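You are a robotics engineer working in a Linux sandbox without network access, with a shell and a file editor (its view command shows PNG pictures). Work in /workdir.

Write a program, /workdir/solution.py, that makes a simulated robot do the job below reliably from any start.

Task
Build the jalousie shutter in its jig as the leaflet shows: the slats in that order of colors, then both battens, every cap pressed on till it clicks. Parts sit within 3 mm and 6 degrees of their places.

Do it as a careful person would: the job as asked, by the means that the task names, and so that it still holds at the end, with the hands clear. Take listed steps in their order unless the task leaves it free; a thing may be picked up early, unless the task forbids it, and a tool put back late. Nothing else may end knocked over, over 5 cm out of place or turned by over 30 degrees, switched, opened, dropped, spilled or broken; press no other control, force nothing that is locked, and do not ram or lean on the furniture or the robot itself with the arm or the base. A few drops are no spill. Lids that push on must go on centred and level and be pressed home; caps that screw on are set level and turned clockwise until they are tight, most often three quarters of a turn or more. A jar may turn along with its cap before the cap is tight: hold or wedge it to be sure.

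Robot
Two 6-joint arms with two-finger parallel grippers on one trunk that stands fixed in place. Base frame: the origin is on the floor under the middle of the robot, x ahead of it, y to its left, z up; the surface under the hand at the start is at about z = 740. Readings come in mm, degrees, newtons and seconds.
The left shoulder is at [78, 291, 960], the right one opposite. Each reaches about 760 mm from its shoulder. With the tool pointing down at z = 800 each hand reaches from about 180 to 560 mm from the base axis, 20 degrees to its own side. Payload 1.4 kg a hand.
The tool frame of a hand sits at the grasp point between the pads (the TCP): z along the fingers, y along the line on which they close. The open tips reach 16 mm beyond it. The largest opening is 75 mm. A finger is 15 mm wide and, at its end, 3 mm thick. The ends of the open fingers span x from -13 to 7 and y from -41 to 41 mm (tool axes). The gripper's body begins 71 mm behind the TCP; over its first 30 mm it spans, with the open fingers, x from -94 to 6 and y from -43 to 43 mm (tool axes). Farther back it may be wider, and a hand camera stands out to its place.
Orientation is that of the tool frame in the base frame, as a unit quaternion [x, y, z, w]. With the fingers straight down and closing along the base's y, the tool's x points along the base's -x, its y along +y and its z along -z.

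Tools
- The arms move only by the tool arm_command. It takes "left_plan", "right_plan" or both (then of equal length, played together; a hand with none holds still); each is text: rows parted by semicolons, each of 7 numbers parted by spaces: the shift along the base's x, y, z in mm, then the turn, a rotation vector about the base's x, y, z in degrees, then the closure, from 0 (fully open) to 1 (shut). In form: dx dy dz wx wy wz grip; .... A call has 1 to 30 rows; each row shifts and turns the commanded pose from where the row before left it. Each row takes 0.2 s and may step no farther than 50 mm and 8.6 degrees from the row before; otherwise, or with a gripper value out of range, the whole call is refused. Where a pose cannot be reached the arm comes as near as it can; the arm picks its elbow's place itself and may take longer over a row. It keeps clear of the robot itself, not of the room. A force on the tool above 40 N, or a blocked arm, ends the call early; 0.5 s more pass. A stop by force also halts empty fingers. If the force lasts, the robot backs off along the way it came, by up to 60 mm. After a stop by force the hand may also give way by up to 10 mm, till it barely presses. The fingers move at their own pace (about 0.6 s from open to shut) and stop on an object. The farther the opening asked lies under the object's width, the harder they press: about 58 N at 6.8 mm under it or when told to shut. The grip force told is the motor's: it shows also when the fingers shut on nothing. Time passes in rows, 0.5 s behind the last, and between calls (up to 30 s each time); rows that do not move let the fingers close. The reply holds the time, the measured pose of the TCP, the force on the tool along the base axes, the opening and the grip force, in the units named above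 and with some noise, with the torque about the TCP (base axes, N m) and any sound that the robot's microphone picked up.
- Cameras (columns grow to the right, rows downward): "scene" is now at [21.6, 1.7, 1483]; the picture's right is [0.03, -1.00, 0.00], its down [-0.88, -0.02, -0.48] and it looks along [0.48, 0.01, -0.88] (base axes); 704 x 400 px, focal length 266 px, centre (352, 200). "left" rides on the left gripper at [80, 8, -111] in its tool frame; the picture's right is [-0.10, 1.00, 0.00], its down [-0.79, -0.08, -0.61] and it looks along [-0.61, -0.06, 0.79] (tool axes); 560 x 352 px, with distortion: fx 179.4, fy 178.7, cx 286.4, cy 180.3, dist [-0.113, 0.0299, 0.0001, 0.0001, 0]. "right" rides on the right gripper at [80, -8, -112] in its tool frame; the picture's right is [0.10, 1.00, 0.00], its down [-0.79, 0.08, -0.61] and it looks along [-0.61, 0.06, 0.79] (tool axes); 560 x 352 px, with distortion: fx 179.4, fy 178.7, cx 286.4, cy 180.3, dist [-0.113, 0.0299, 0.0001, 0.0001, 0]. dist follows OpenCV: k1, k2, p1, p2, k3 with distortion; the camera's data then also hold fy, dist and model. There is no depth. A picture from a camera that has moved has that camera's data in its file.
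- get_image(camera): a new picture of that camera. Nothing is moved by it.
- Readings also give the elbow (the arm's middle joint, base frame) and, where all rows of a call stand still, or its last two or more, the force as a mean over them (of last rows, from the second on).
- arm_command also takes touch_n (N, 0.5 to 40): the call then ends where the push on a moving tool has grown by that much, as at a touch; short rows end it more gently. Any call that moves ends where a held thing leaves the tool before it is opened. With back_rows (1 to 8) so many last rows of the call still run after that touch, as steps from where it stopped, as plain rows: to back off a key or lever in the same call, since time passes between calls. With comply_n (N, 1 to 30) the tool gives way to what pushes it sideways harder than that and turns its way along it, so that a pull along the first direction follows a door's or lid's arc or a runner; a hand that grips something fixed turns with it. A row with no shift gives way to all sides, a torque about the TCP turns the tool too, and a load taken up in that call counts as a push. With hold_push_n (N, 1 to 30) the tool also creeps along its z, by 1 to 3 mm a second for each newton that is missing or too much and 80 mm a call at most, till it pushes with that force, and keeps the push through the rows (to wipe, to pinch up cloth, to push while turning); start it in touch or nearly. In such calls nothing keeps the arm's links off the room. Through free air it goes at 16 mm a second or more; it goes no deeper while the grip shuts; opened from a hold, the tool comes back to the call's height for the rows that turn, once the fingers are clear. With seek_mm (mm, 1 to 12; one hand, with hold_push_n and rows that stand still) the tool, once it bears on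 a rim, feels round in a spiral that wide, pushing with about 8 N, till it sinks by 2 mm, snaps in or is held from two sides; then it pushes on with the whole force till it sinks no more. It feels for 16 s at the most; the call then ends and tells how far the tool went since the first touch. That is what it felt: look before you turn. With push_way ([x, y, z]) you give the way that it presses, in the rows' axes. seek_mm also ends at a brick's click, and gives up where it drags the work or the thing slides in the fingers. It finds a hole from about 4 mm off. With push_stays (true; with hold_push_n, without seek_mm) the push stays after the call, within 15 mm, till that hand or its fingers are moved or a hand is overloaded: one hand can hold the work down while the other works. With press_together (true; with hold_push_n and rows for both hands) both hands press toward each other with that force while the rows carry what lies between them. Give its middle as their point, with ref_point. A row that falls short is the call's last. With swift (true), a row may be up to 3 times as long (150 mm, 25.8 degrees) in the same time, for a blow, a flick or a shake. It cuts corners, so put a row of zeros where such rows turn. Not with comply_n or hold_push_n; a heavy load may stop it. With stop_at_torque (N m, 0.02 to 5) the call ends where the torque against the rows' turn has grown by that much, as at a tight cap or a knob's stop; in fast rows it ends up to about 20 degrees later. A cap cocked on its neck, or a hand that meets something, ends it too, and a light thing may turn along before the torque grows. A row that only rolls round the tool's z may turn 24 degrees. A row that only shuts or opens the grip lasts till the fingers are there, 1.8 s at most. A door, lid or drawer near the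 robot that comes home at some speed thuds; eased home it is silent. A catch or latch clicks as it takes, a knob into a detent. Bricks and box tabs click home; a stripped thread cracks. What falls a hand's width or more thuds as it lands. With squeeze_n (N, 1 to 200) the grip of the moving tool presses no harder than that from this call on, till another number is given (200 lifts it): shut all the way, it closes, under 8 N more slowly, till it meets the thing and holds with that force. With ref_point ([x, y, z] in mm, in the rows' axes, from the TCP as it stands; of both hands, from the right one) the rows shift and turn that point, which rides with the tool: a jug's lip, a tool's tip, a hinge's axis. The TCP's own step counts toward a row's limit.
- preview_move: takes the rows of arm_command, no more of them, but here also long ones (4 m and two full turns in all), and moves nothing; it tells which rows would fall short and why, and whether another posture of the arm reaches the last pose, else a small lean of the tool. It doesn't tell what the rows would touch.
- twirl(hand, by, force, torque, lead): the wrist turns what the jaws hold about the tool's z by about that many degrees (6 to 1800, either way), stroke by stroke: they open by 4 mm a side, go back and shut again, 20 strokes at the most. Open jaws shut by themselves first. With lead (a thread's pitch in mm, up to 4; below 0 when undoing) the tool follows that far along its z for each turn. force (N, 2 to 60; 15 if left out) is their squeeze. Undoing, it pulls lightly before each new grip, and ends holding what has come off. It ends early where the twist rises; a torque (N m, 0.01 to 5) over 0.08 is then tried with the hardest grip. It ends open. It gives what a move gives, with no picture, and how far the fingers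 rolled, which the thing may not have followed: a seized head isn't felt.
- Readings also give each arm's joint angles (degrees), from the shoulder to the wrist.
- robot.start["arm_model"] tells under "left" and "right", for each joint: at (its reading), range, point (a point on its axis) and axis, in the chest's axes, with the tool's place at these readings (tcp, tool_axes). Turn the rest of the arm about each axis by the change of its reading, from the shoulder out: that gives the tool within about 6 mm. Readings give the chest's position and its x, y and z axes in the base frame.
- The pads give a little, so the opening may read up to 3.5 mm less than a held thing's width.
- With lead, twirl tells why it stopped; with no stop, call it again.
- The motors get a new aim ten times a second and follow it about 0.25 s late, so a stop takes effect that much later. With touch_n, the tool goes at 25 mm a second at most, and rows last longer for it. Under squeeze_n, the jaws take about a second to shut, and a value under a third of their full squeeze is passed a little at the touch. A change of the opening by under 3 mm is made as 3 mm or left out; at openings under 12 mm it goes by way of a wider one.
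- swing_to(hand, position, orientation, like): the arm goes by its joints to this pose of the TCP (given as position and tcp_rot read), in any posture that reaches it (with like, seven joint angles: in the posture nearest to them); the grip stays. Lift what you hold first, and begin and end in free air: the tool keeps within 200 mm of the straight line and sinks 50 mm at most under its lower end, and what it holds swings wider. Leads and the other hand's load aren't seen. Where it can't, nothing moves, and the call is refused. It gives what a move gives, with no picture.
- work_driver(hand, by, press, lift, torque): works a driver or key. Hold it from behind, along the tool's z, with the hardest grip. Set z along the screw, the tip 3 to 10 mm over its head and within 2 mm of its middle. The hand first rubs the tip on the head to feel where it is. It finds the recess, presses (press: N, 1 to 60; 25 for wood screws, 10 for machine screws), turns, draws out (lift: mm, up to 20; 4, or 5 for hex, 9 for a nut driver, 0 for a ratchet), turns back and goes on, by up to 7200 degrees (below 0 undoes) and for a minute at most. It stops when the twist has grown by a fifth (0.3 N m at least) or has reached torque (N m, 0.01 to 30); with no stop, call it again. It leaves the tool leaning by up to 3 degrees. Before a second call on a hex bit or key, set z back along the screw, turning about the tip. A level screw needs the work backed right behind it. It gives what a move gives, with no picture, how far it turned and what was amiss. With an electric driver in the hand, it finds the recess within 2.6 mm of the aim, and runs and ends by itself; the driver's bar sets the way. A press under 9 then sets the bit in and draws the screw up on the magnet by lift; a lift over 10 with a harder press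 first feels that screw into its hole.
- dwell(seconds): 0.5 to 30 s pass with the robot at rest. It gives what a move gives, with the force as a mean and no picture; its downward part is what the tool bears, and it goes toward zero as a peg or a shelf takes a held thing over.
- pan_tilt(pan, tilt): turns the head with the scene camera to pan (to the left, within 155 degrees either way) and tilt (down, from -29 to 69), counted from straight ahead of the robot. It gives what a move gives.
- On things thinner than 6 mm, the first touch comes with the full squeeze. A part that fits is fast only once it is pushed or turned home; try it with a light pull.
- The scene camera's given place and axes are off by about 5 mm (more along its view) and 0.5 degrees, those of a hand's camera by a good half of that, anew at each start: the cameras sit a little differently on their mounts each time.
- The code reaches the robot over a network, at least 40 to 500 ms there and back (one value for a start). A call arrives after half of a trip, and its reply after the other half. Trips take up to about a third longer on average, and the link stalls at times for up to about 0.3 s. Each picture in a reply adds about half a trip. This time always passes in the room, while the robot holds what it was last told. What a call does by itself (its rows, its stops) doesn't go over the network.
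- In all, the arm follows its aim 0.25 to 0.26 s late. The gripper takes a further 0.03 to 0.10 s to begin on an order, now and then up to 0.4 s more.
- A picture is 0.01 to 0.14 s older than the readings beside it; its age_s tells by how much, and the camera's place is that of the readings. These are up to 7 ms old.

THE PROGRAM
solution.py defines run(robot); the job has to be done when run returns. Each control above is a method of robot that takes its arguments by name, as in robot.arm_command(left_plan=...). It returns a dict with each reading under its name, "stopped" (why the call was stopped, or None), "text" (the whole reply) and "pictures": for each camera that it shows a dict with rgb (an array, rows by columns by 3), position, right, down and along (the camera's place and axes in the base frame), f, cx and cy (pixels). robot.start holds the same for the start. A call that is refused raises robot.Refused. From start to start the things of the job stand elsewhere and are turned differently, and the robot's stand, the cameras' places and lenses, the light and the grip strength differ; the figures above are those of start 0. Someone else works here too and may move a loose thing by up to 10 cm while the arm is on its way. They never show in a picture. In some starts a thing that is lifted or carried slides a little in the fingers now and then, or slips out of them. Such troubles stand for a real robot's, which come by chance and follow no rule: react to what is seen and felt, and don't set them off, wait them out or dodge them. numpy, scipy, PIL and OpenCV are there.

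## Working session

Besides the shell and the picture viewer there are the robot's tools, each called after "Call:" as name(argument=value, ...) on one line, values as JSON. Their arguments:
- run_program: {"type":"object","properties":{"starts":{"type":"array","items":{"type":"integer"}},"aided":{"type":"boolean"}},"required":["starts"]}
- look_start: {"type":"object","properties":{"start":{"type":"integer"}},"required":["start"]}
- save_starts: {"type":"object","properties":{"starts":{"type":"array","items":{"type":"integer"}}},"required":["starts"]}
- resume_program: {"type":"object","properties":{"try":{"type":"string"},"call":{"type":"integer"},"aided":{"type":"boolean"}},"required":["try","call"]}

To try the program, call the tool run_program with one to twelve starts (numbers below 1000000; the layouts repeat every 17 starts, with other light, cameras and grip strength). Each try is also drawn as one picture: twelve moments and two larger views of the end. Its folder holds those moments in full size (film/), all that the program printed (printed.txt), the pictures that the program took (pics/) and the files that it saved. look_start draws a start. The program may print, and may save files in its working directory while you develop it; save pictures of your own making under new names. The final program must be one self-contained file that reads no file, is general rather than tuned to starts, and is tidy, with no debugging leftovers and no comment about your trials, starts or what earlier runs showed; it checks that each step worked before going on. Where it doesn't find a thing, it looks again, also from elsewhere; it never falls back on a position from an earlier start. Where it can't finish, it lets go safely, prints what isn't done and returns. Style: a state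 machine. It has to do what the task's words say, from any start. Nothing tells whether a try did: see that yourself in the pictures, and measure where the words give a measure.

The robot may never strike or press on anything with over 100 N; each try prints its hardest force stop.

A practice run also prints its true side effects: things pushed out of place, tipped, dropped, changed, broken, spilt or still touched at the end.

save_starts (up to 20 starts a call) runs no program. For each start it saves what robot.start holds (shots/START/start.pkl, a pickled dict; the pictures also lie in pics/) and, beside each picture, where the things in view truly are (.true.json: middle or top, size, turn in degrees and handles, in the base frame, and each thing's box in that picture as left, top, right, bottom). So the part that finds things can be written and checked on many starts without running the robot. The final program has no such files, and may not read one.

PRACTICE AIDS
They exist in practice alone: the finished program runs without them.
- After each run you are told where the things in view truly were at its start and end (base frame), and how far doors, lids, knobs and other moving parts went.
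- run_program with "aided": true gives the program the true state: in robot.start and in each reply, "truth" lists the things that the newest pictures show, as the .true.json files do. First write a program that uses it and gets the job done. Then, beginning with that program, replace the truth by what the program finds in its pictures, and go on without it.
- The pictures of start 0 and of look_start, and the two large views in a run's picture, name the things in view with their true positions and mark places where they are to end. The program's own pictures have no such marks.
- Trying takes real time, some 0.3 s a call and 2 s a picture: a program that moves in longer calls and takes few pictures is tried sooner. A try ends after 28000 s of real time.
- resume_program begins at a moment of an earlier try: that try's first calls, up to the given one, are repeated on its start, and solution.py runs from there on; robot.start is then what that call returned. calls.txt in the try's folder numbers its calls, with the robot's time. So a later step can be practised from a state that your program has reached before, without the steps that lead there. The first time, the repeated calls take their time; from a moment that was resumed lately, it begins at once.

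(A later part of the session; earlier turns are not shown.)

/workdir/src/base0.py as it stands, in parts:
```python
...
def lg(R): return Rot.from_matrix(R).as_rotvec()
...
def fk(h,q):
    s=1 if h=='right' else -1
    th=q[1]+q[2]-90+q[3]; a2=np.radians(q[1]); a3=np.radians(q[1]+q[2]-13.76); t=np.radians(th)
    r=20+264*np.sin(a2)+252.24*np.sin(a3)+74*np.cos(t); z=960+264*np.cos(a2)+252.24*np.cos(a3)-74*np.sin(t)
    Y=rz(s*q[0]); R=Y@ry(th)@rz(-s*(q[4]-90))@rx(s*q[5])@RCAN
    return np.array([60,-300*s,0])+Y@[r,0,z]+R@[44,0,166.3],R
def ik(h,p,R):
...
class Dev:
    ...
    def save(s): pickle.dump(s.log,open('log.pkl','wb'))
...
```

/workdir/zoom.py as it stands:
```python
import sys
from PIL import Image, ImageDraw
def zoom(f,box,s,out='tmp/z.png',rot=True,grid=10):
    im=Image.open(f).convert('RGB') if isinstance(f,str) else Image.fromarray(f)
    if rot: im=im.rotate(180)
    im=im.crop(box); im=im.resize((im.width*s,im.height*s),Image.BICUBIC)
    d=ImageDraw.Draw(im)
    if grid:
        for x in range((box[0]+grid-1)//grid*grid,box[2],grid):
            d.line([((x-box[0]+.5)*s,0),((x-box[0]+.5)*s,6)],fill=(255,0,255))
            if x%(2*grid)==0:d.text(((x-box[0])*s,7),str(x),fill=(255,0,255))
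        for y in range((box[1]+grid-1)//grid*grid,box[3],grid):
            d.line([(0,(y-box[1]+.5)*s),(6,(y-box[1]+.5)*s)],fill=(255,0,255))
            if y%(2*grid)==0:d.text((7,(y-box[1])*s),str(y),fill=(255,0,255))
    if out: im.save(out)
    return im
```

View /workdir/tmp/z.png

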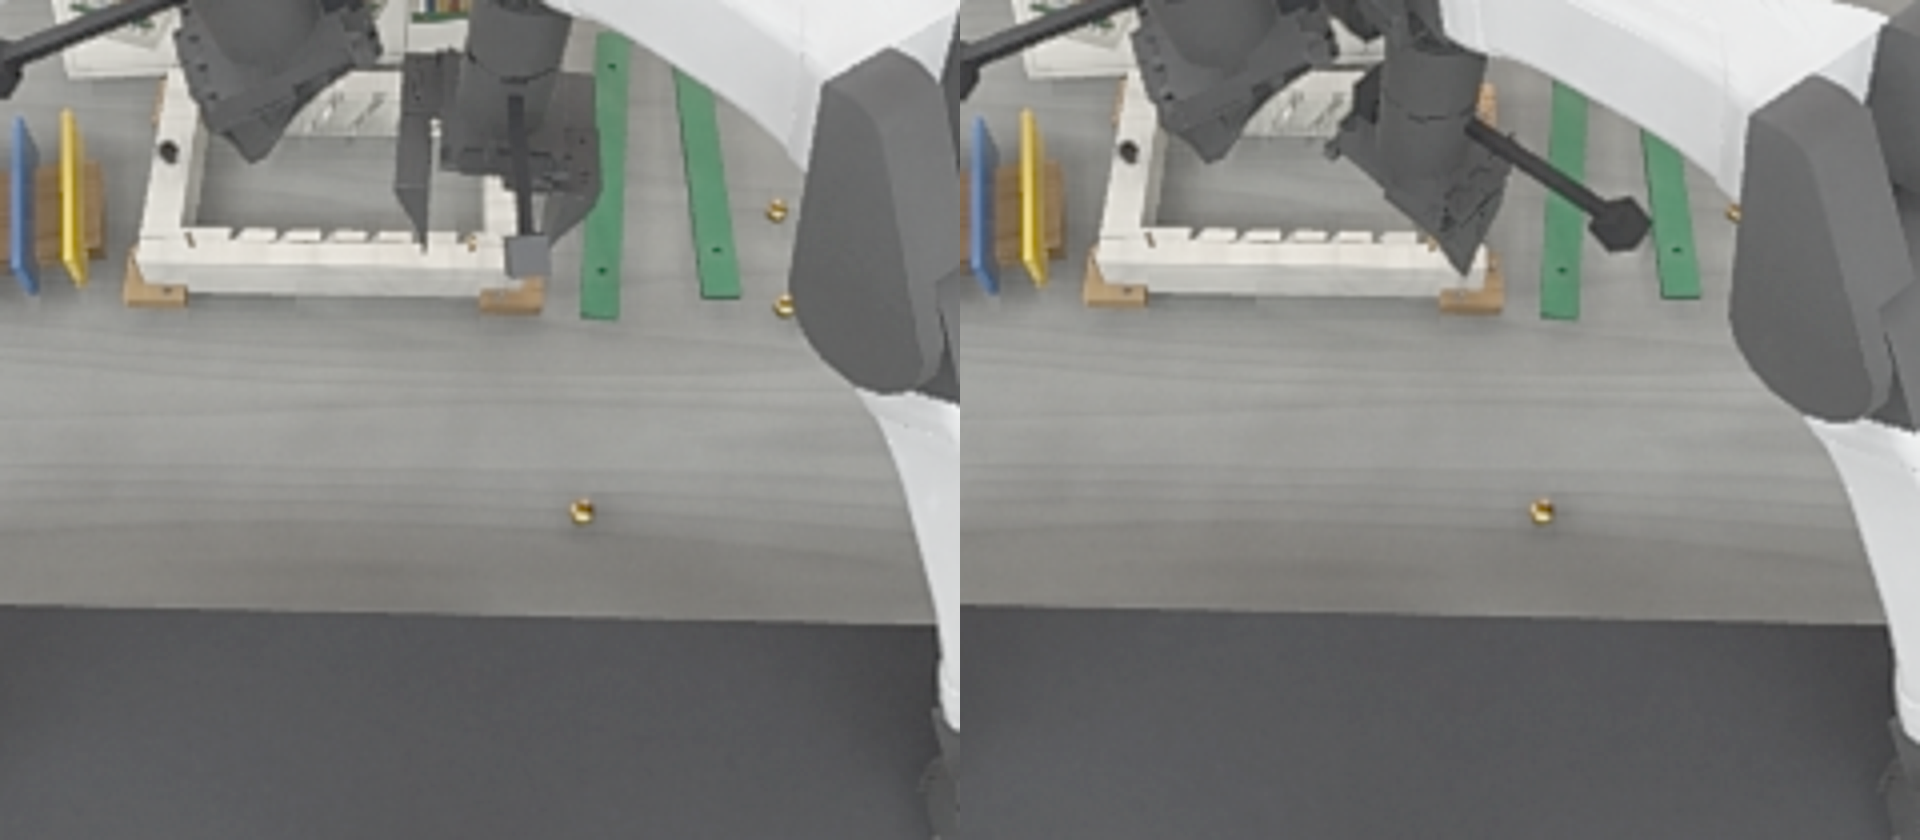

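View /workdir/runs/006_start0/film.png

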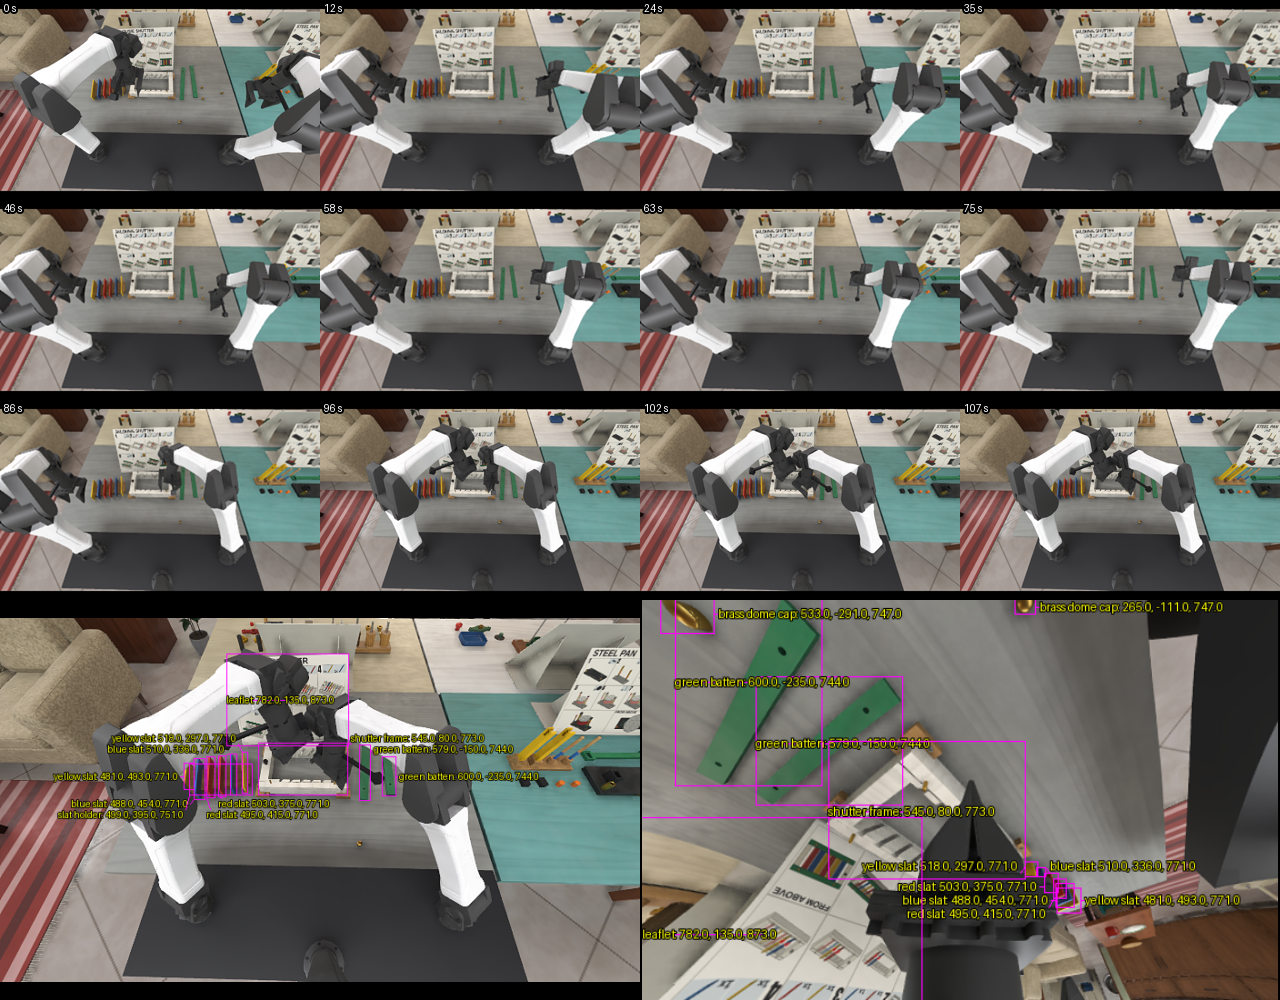

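```bash
cd /workdir; cat > tmp/lay.py <<'E'
import json,numpy as np,cv2
def truth(s):
    T={}
    for c in('scene','left','right'):
        d=json.load(open(f'shots/{s}/pics/000_{c}.true.json'))
        for t in (d if isinstance(d,list) else d.get('things',d)): T[(t['name'],tuple(t['centre']))]=t
    return list(T.values())
if __name__=='__main__':
  ims=[]
  for s in range(17):
    im=np.full((300,460,3),200,np.uint8); k=.36
    f=lambda x,y:(int(230-y*k),int(300-(x-100)*k))
    for t in truth(s):
        c=t['centre']; sz=t['size']; a=np.radians(t['yaw']); R=np.array([[np.cos(a),-np.sin(a)],[np.sin(a),np.cos(a)]])
        P=np.array([f(*(c[:2]+R@[i*sz[0]/2,j*sz[1]/2])) for i,j in[(1,1),(1,-1),(-1,-1),(-1,1)]])
        col={'blue':(255,0,0),'red':(0,0,255),'yellow':(0,220,220),'green':(0,140,0),'brass':(0,90,160),'shutter':(255,255,255)}.get(t['name'].split()[0],(60,60,60))
        cv2.polylines(im,[P],True,col,2 if t['name'][:2] in('br','sh','gr') else 1)
        if t['name'][:2]=='br': cv2.putText(im,'%d'%np.hypot(c[0]-60,c[1]+300),(P[0][0]+5,P[0][1]),0,.35,(0,0,0))
        if t['name'][:2]=='le': print(s,t)
    for y in(300,-300): cv2.circle(im,f(60,y),int(700*k),(160,160,160))
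    cv2.putText(im,str(s),(5,20),0,.7,(0,0,0)); cv2.rectangle(im,(0,0),(459,299),(0,0,0)); ims.append(im)
  ims+=[ims[0]*0]*3
  cv2.imwrite('tmp/z.png',np.vstack([np.hstack(ims[i:i+4]) for i in range(0,20,4)]))
E
python3 tmp/lay.py
```

```text
(no output)
```

View /workdir/tmp/z.png

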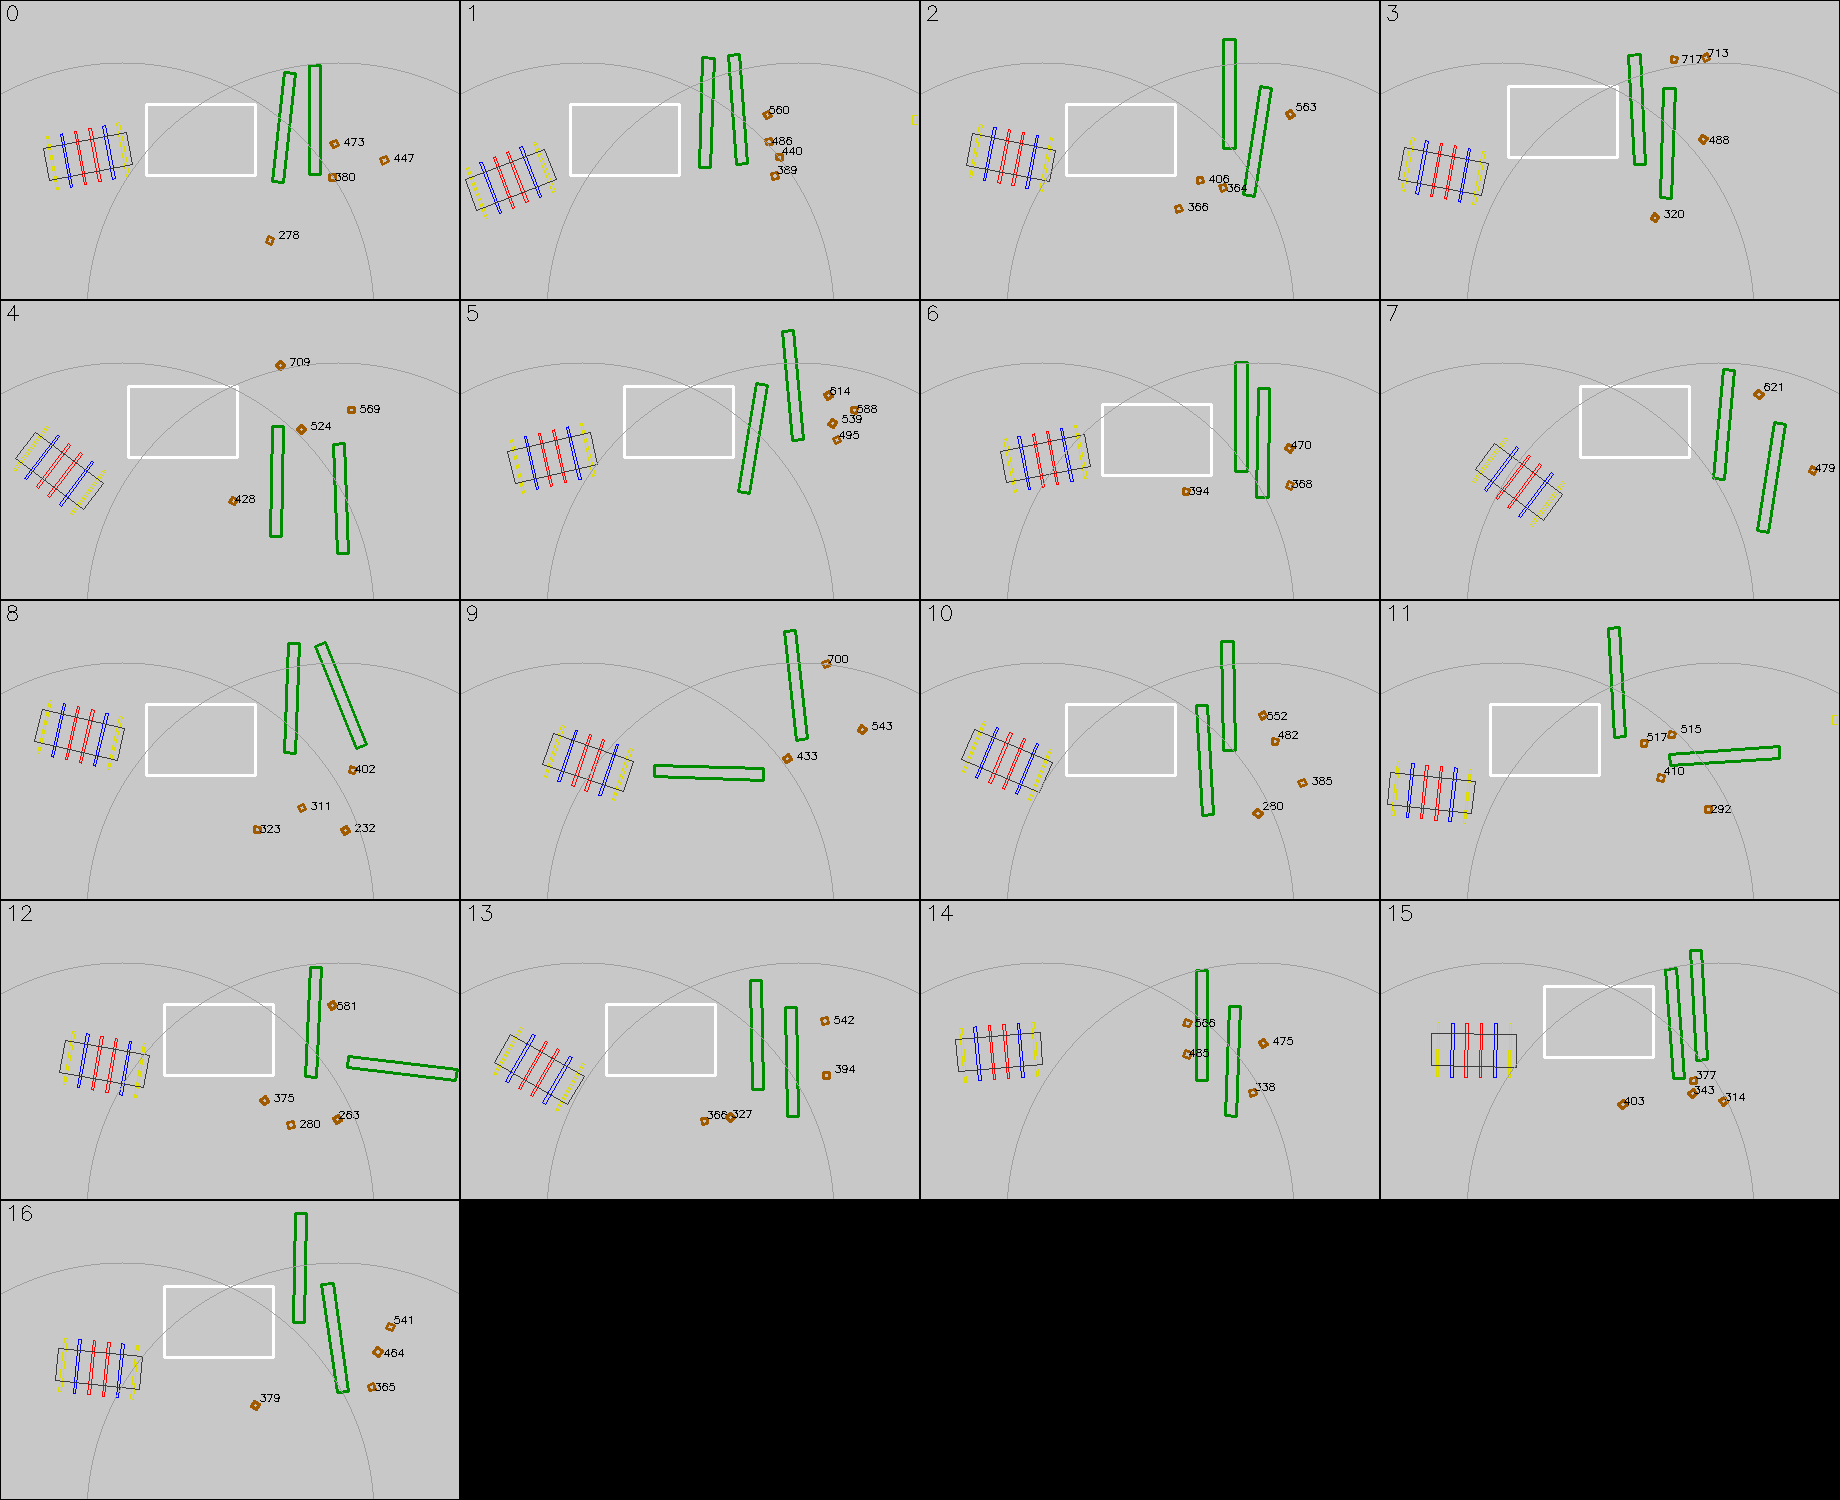

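```bash
cd /workdir; cat > tmp/lag.py <<'E'
import sys; sys.path.insert(0,'src')
from base0 import *
np.set_printoptions(suppress=True,linewidth=200,precision=2)
L=pickle.load(open('runs/005_start0/log.pkl','rb'))
def rd(st,h): return np.array(st[h+'_position']),Rot.from_quat(st[h+'_tcp_rot']).as_matrix()
prev=None
for l in L:
    if l['name']!='arm_command' or 'left_plan' not in l['kw']: continue
    qc=ik('left',*l['cmd']['left'])[0]; qr=ik('left',*rd(l['state'],'left'))[0]
    if prev is not None and l['tag'] in('hyst','h0',''): print(l['tag'],l['kw']['left_plan'].count(';')+1,'dcmd',qc-prev[0],'dq',qr-prev[1],'lag',qc-qr)
    prev=qc,qr
E
python3 tmp/lag.py | sed -n 20,62p
cat > tmp/stiff.py <<'E'
import sys; sys.path.insert(0,'src')
from base0 import *
np.set_printoptions(suppress=True,linewidth=200,precision=2)
L=pickle.load(open('runs/006_start0/log.pkl','rb'))
def rd(st,h): return np.array(st[h+'_position']),Rot.from_quat(st[h+'_tcp_rot']).as_matrix()
def jac(h,q):
    p,R=fk(h,q); J=[]
    for e in np.eye(6)*.01:
        p1,R1=fk(h,q+e); J.append(np.r_[(p1-p)/1000,lg(R1@R.T)]/np.radians(.01))
    return np.array(J).T
for i,l in enumerate(L):
    if l['name']!='arm_command' or not (24<i<35 or 46<i<58): continue
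    st=l['state']; qc=ik('right',*l['cmd']['right'])[0]; qr=ik('right',*rd(st,'right'))[0]
    tau=jac('right',qr).T@np.r_[st['right_force'],st['right_ft_torque']]
    print(i,'lag',qc-qr,'tau',tau,'q',np.array(st['right_joint angles'])[[0,1,3,4,5,6]]-qr)
print(L[0]['r']['text'])
E
python3 tmp/stiff.py; python3 -c "
import pickle; s=pickle.load(open('/workdir/shots/0/start.pkl','rb')); print(s['arm_model']['right']); print(s.keys())"
```

```text
 2 dcmd [  3.08   1.46   9.26 -10.26   1.22   2.86] dq [ 3.01  0.64  9.08 -6.87 -1.31  3.07] lag [ 0.01  0.35  0.31 -1.87  0.66  0.59]
hyst 1 dcmd [ 0.25 -0.25  0.25 -0.38  0.38  0.37] dq [ 0.13  0.11  0.09 -1.34  0.34  0.32] lag [ 0.13 -0.01  0.48 -0.91  0.69  0.65]
hyst 1 dcmd [ 0.25 -0.25  0.25 -0.38  0.38  0.38] dq [ 0.33 -0.06  0.24 -0.39  0.46  0.69] lag [ 0.04 -0.2   0.49 -0.9   0.61  0.33]
hyst 1 dcmd [ 0.25 -0.25  0.25 -0.37  0.38  0.38] dq [ 0.13 -0.15  0.32 -0.58  0.25  0.16] lag [ 0.16 -0.3   0.42 -0.69  0.73  0.55]
hyst 1 dcmd [ 0.25 -0.25  0.25 -0.38  0.38  0.37] dq [ 0.46 -0.28  0.55 -0.37  0.7   0.65] lag [-0.04 -0.27  0.12 -0.69  0.4   0.28]
hyst 1 dcmd [ 0.25 -0.25  0.25 -0.37  0.38  0.38] dq [ 0.09  0.04 -0.29 -0.25  0.04  0.15] lag [ 0.11 -0.56  0.66 -0.82  0.74  0.5 ]
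hyst 1 dcmd [ 0.25 -0.25  0.25 -0.37  0.37  0.38] dq [ 0.29 -0.42  0.68 -0.54  0.83  0.43] lag [ 0.07 -0.38  0.23 -0.65  0.28  0.44]
hyst 1 dcmd [ 0.25 -0.25  0.25 -0.38  0.38  0.37] dq [ 0.12 -0.05 -0.03 -0.04  0.01  0.22] lag [ 0.21 -0.58  0.51 -0.99  0.64  0.6 ]
hyst 1 dcmd [ 0.25 -0.25  0.25 -0.38  0.38  0.38] dq [ 0.42 -0.14  0.01 -0.17  0.49  0.4 ] lag [ 0.04 -0.69  0.75 -1.19  0.52  0.58]
hyst 1 dcmd [ 0.25 -0.25  0.25 -0.38  0.38  0.38] dq [ 0.14 -0.36  0.55 -0.7   0.29  0.49] lag [ 0.14 -0.58  0.45 -0.86  0.61  0.46]
hyst 1 dcmd [ 0.25 -0.25  0.25 -0.37  0.38  0.37] dq [ 0.38 -0.08 -0.04 -0.2   0.46  0.24] lag [ 0.01 -0.75  0.74 -1.04  0.52  0.6 ]
hyst 1 dcmd [-0.25  0.25 -0.25  0.37 -0.38 -0.37] dq [-0.2  -0.07  0.2  -0.25  0.1  -0.12] lag [-0.03 -0.43  0.29 -0.42  0.05  0.34]
hyst 1 dcmd [-0.25  0.25 -0.25  0.38 -0.38 -0.38] dq [-0.21  0.07  0.   -0.02 -0.23 -0.04] lag [-0.07 -0.25  0.03 -0.02 -0.1   0.  ]
hyst 1 dcmd [-0.25  0.25 -0.25  0.38 -0.38 -0.38] dq [-0.12  0.04 -0.12  0.13  0.1   0.1 ] lag [-0.2  -0.04 -0.09  0.23 -0.57 -0.47]
hyst 1 dcmd [-0.25  0.25 -0.25  0.38 -0.38 -0.37] dq [-0.19  0.07 -0.19 -0.02 -0.31 -0.25] lag [-0.26  0.14 -0.15  0.62 -0.63 -0.59]
hyst 1 dcmd [-0.25  0.25 -0.25  0.37 -0.37 -0.38] dq [-0.25  0.11 -0.38  0.38 -0.3  -0.17] lag [-0.26  0.28 -0.02  0.61 -0.71 -0.8 ]
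hyst 1 dcmd [-0.25  0.25 -0.25  0.37 -0.38 -0.38] dq [-0.43  0.16  0.13  0.17 -0.78 -0.68] lag [-0.07  0.37 -0.4   0.82 -0.31 -0.49]
hyst 1 dcmd [-0.25  0.25 -0.25  0.38 -0.38 -0.37] dq [-0.15  0.33 -0.45  0.55 -0.19 -0.29] lag [-0.18  0.28 -0.21  0.64 -0.49 -0.57]
hyst 1 dcmd [-0.25  0.25 -0.25  0.37 -0.38 -0.38] dq [-0.21  0.33 -0.43  0.52 -0.24 -0.47] lag [-0.21  0.2  -0.02  0.5  -0.62 -0.48]
hyst 1 dcmd [-0.25  0.25 -0.25  0.38 -0.38 -0.38] dq [-0.42  0.2  -0.14  0.24 -0.81 -0.22] lag [-0.04  0.26 -0.14  0.63 -0.19 -0.64]
hyst 1 dcmd [-0.25  0.25 -0.25  0.37 -0.38 -0.37] dq [-0.02  0.1   0.05  0.16  0.17 -0.26] lag [-0.27  0.41 -0.44  0.84 -0.73 -0.75]
hyst 1 dcmd [-0.25  0.25 -0.25  0.38 -0.38 -0.38] dq [-0.43  0.48 -0.53  0.51 -0.8  -0.45] lag [-0.09  0.18 -0.16  0.71 -0.31 -0.67]
hyst 1 dcmd [-0.25  0.25 -0.25  0.37 -0.38 -0.38] dq [-0.27  0.08 -0.15  0.27 -0.43 -0.64] lag [-0.07  0.35 -0.26  0.81 -0.25 -0.41]
hyst 1 dcmd [-0.25  0.25 -0.25  0.37 -0.38 -0.38] dq [-0.16  0.26 -0.2   0.4  -0.18 -0.32] lag [-0.16  0.34 -0.31  0.79 -0.45 -0.46]
hyst 1 dcmd [-0.25  0.25 -0.25  0.38 -0.38 -0.37] dq [-0.46  0.25 -0.36  0.37 -0.66 -0.31] lag [ 0.05  0.34 -0.2   0.8  -0.17 -0.53]
hyst 1 dcmd [-0.25  0.25 -0.25  0.38 -0.38 -0.38] dq [-0.04  0.59 -0.81  0.95 -0.04 -0.44] lag [-0.16  0.    0.36  0.22 -0.51 -0.46]
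hyst 1 dcmd [-0.25  0.25 -0.25  0.37 -0.38 -0.37] dq [-0.22  0.08 -0.06  0.28 -0.23 -0.27] lag [-0.19  0.17  0.17  0.31 -0.65 -0.57]
hyst 1 dcmd [-0.25  0.25 -0.25  0.37 -0.38 -0.37] dq [-0.27  0.26 -0.21  0.31 -0.41 -0.4 ] lag [-0.17  0.16  0.13  0.37 -0.62 -0.54]
hyst 1 dcmd [-0.25  0.25 -0.25  0.38 -0.38 -0.38] dq [-0.2   0.29 -0.16  0.19 -0.51 -0.43] lag [-0.22  0.13  0.04  0.56 -0.49 -0.48]
hyst 1 dcmd [-0.25  0.25 -0.25  0.37 -0.38 -0.38] dq [-0.27  0.21 -0.1   0.24 -0.37 -0.29] lag [-0.2   0.17 -0.11  0.69 -0.49 -0.56]
hyst 1 dcmd [-0.25  0.25 -0.25  0.38 -0.38 -0.38] dq [-0.32  0.15 -0.22  0.22 -0.32 -0.37] lag [-0.12  0.27 -0.14  0.84 -0.54 -0.57]
hyst 1 dcmd [ 0.25 -0.25  0.25 -0.38  0.38  0.38] dq [ 0.15 -0.03  0.35  0.38 -0.13 -0.14] lag [-0.02  0.04 -0.24  0.09 -0.03 -0.06]
hyst 1 dcmd [ 0.25 -0.25  0.25 -0.37  0.38  0.38] dq [ 0.09 -0.02  0.    0.02  0.01 -0.03] lag [ 0.14 -0.19  0.   -0.3   0.33  0.35]
hyst 1 dcmd [ 0.25 -0.25  0.25 -0.38  0.38  0.38] dq [ 0.27 -0.06  0.05 -0.05  0.24  0.22] lag [ 0.12 -0.38  0.21 -0.63  0.47  0.5 ]
hyst 1 dcmd [ 0.25 -0.25  0.25 -0.37  0.38  0.37] dq [ 0.4  -0.3   0.31 -0.46  0.45  0.41] lag [-0.03 -0.33  0.14 -0.55  0.39  0.47]
hyst 1 dcmd [ 0.25 -0.25  0.25 -0.37  0.38  0.37] dq [ 0.34 -0.06  0.09 -0.12  0.47  0.6 ] lag [-0.11 -0.52  0.31 -0.8   0.29  0.25]
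hyst 1 dcmd [ 0.25 -0.25  0.25 -0.38  0.38  0.38] dq [ 0.23 -0.16  0.16 -0.53  0.28  0.14] lag [-0.09 -0.61  0.39 -0.65  0.38  0.49]
hyst 1 dcmd [ 0.25 -0.25  0.25 -0.38  0.38  0.37] dq [ 0.16 -0.45  0.29 -0.31  0.43  0.4 ] lag [-0.   -0.41  0.35 -0.72  0.33  0.46]
hyst 1 dcmd [ 0.25 -0.25  0.25 -0.37  0.38  0.38] dq [ 0.1  -0.37  0.35 -0.27  0.2   0.28] lag [ 0.14 -0.29  0.25 -0.82  0.5   0.56]
hyst 1 dcmd [ 0.25 -0.25  0.25 -0.37  0.38  0.38] dq [ 0.27  0.04 -0.01 -0.28  0.38  0.41] lag [ 0.12 -0.58  0.5  -0.91  0.5   0.53]
hyst 1 dcmd [ 0.25 -0.25  0.25 -0.38  0.38  0.38] dq [ 0.22 -0.64  0.8  -0.85  0.17  0.36] lag [ 0.16 -0.19 -0.04 -0.44  0.7   0.54]
hyst 1 dcmd [ 0.25 -0.25  0.25 -0.37  0.38  0.37] dq [ 0.27  0.03 -0.2   0.03  0.32  0.31] lag [ 0.14 -0.48  0.41 -0.84  0.76  0.61]
hyst 1 dcmd [ 0.25 -0.25  0.25 -0.38  0.38  0.38] dq [ 0.47 -0.27  0.27 -0.42  0.85  0.73] lag [-0.08 -0.46  0.39 -0.79  0.29  0.25]
25 lag [ 0.03  0.39  0.33 -1.12  0.54  0.37] tau [ 0.04 -1.5  -0.41  0.52 -0.08 -0.06] q [ 0.01 -0.11  0.12 -0.1   0.04  0.06]
26 lag [ 0.19  0.75  0.38 -1.64  0.53  0.31] tau [ 0.31 -4.06 -0.97  1.32 -0.24  0.02] q [-0.02  0.07 -0.12  0.14  0.03 -0.01]
27 lag [ 0.13  0.94  0.81 -2.59  0.5   0.36] tau [-0.   -6.   -2.64  1.02 -0.12 -0.04] q [ 0.02 -0.04  0.04  0.05 -0.    0.05]
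28 lag [ 0.08  1.27  0.74 -3.32  0.46  0.2 ] tau [-0.09 -7.82 -3.54  1.22 -0.   -0.05] q [-0.04  0.11 -0.2   0.18 -0.04 -0.12]
29 lag [ 0.13  1.18  1.01 -4.2   0.51  0.37] tau [-0.24 -8.59 -4.41  0.97  0.07 -0.05] q [-0.09 -0.08  0.12 -0.14  0.01  0.05]
30 lag [ 0.2   1.52  0.92 -4.55  0.5   0.33] tau [-0.16 -9.65 -4.53  1.41 -0.07 -0.02] q [-0.01  0.05 -0.03  0.06 -0.    0.01]
31 lag [ 0.1   2.78  1.39 -5.39  0.81  0.22] tau [-0.21 -4.68 -2.47  0.48  0.05  0.01] q [-0.02  0.1  -0.1   0.07  0.11  0.01]
32 lag [ 0.02  0.93  1.77 -4.72  0.74  0.26] tau [ 0.02  0.73  0.2  -0.38 -0.05 -0.  ] q [ 0.   -0.08  0.01 -0.05 -0.06  0.05]
33 lag [ 0.08  0.94  1.84 -5.15  0.82  0.21] tau [ 0.01  0.93  0.38 -0.36 -0.06 -0.01] q [ 0.06 -0.08  0.08 -0.08  0.02 -0.01]
34 lag [ 0.23  2.62  1.4  -6.74  0.79  0.25] tau [ 0.01  0.34  1.85  1.38 -0.02  0.05] q [ 0.01  0.01 -0.07  0.04 -0.01  0.03]
47 lag [-0.18  0.44  0.46 -1.6  -1.    0.35] tau [ 0.13 -0.8   0.65  0.51 -0.02  0.06] q [-0.01  0.04 -0.02 -0.01 -0.08 -0.01]
48 lag [-0.18  0.53  0.42 -1.54 -0.89  0.3 ] tau [ 0.19 -1.3  -0.02  0.17 -0.01  0.04] q [-0.02  0.04 -0.07  0.13  0.03 -0.06]
49 lag [-0.15  0.32  0.44 -1.58 -0.84  0.45] tau [ 0.69 -0.45  1.15  0.76 -0.19  0.09] q [ 0.02 -0.05 -0.04  0.08  0.08  0.09]
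50 lag [-0.18  0.51  0.43 -1.53 -0.89  0.3 ] tau [-0.22 -0.87 -0.22  0.02  0.12  0.02] q [-0.02  0.05 -0.04 -0.    0.03 -0.06]
51 lag [-0.16  0.82  0.38 -1.81 -0.83  0.42] tau [ 0.11 -3.48  0.76  0.8  -0.09  0.09] q [ 0.    0.07 -0.07 -0.   -0.01  0.06]
52 lag [-0.03  1.14  0.47 -2.26 -0.32  0.37] tau [ 0.01 -4.81  1.03  1.06 -0.14  0.07] q [ 0.04 -0.01  0.05  0.01  0.01  0.01]
53 lag [-0.1   1.51  0.45 -2.62 -0.22  0.38] tau [-0.14 -7.64  0.52  0.98 -0.14  0.03] q [-0.03 -0.04  0.06  0.02 -0.09  0.02]
54 lag [ 0.06  2.23  0.48 -3.38  0.32  0.34] tau [-0.59 -3.19 -0.67 -0.13  0.17 -0.03] q [ 0.02 -0.02  0.03  0.02  0.04  0.08]
55 lag [ 0.08  1.11  0.92 -2.22  0.22  0.24] tau [-0.09  2.36  1.65  0.6   0.01 -0.  ] q [-0.06 -0.05 -0.06  0.03 -0.05 -0.02]
56 lag [ 0.06  1.19  0.91 -2.64  0.18  0.26] tau [-0.09  1.52  0.62  0.08  0.06 -0.01] q [-0.08  0.02 -0.08  0.01 -0.1  -0.  ]
57 lag [  0.08  10.69   2.13 -13.62   0.17   0.29] tau [ 0.16  1.61  1.06  0.36 -0.05  0.07] q [-0.06  0.    0.07 -0.07 -0.11  0.03]
t: 2.7
left_position: [295.5, 449.6, 951.5]
left_tcp_rot: [-0.012, 1.0, 0.001, -0.004]
left_force: [1.6, 0.7, 2.6]
left_ft_torque: [0.04, 0.11, 0.04]
left_grip_width: 75.0
left_grip_force: 0.1
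left_joint angles: [-28.2, 10.6, 0.0, 99.5, 70.3, 90.3, -26.7]
left_elbow: [120.0, 332.0, 1219.0]
right_position: [274.8, -437.4, 973.0]
right_tcp_rot: [0.004, 1.0, -0.003, -0.004]
right_force: [0.5, -0.7, -0.6]
right_ft_torque: [0.04, -0.03, -0.01]
right_grip_width: 75.0
right_grip_force: 0.1
right_joint angles: [-27.7, 4.8, 0.0, 101.3, 74.1, 90.6, -27.2]
right_elbow: [97.1, -320.1, 1223.0]
left joints allow a turn about the tool's z of: [90.0, -150.0]
chest position: [-0.0, 0.1, 960.1]
chest axes: [[1.0, 0.0, 0.0], [0.0, 1.0, 0.0], [0.0, 0.0, 1.0]]
head pan, tilt: [1.5, 61.4]
{'at': [-27.74, 4.77, 0.0, 101.29, 74.13, 90.54, -27.25], 'range': [[-148.0, 173.0], [-88.0, 118.0], [0.0, 0.0], [2.0, 175.0], [-88.0, 88.0], [2.0, 178.0], [-118.0, 118.0]], 'point': [[60.0, -300.0, -40.9], [77.7, -309.3, 0.0], [77.7, -309.3, 0.0], [97.1, -319.5, 263.1], [320.2, -436.8, 253.0], [354.9, -455.1, 178.9], [319.7, -437.0, 143.7]], 'axis': [[0.0, 0.0, 1.0], [0.4655, 0.885, 0.0], [0.0, 0.0, 0.0], [0.4655, 0.885, 0.0], [0.4655, 0.885, 0.0], [-0.885, 0.4655, 0.0032], [-0.0072, -0.0068, -1.0]], 'slides': [False, False, False, False, False, False, False], 'tcp': [274.8, -437.5, 13.0], 'tool_axes': [[-0.9999, 0.0087, 0.0072], [0.0086, 0.9999, -0.0069], [-0.0072, -0.0068, -1.0]]}
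dict_keys(['stopped', 'text', 't', 'left_position', 'left_tcp_rot', 'left_force', 'left_ft_torque', 'left_grip_width', 'left_grip_force', 'left_joint angles', 'left_elbow', 'right_position', 'right_tcp_rot', 'right_force', 'right_ft_torque', 'right_grip_width', 'right_grip_force', 'right_joint angles', 'right_elbow', 'chest position', 'chest axes', 'head pan, tilt', 'pictures', 'arm_model'])
```

```bash
cd /workdir; python3 - <<'E'
from zoom import zoom
from PIL import Image
ims=[zoom('runs/005_start0/pics/235_right.png',(255,195,295,235),14,out=None,grid=5),
zoom('runs/005_start0/pics/233_right.png',(255,182,295,222),14,out=None,grid=5),
zoom('runs/005_start0/pics/226_right.png',(440,240,480,280),14,out=None,grid=5),
zoom('runs/005_start0/pics/222_right.png',(222,310,262,350),14,out=None,grid=5),
zoom('runs/005_start0/pics/192_left.png',(505,185,545,225),14,out=None,grid=5),
zoom('runs/005_start0/pics/226_right.png',(72,190,112,230),14,out=None,grid=5)]
W=Image.new('RGB',(560*3,560*2))
for i,m in enumerate(ims): W.paste(m,(i%3*560,i//3*560))
W.save('tmp/z.png')
E
```

```text
(no output)
```

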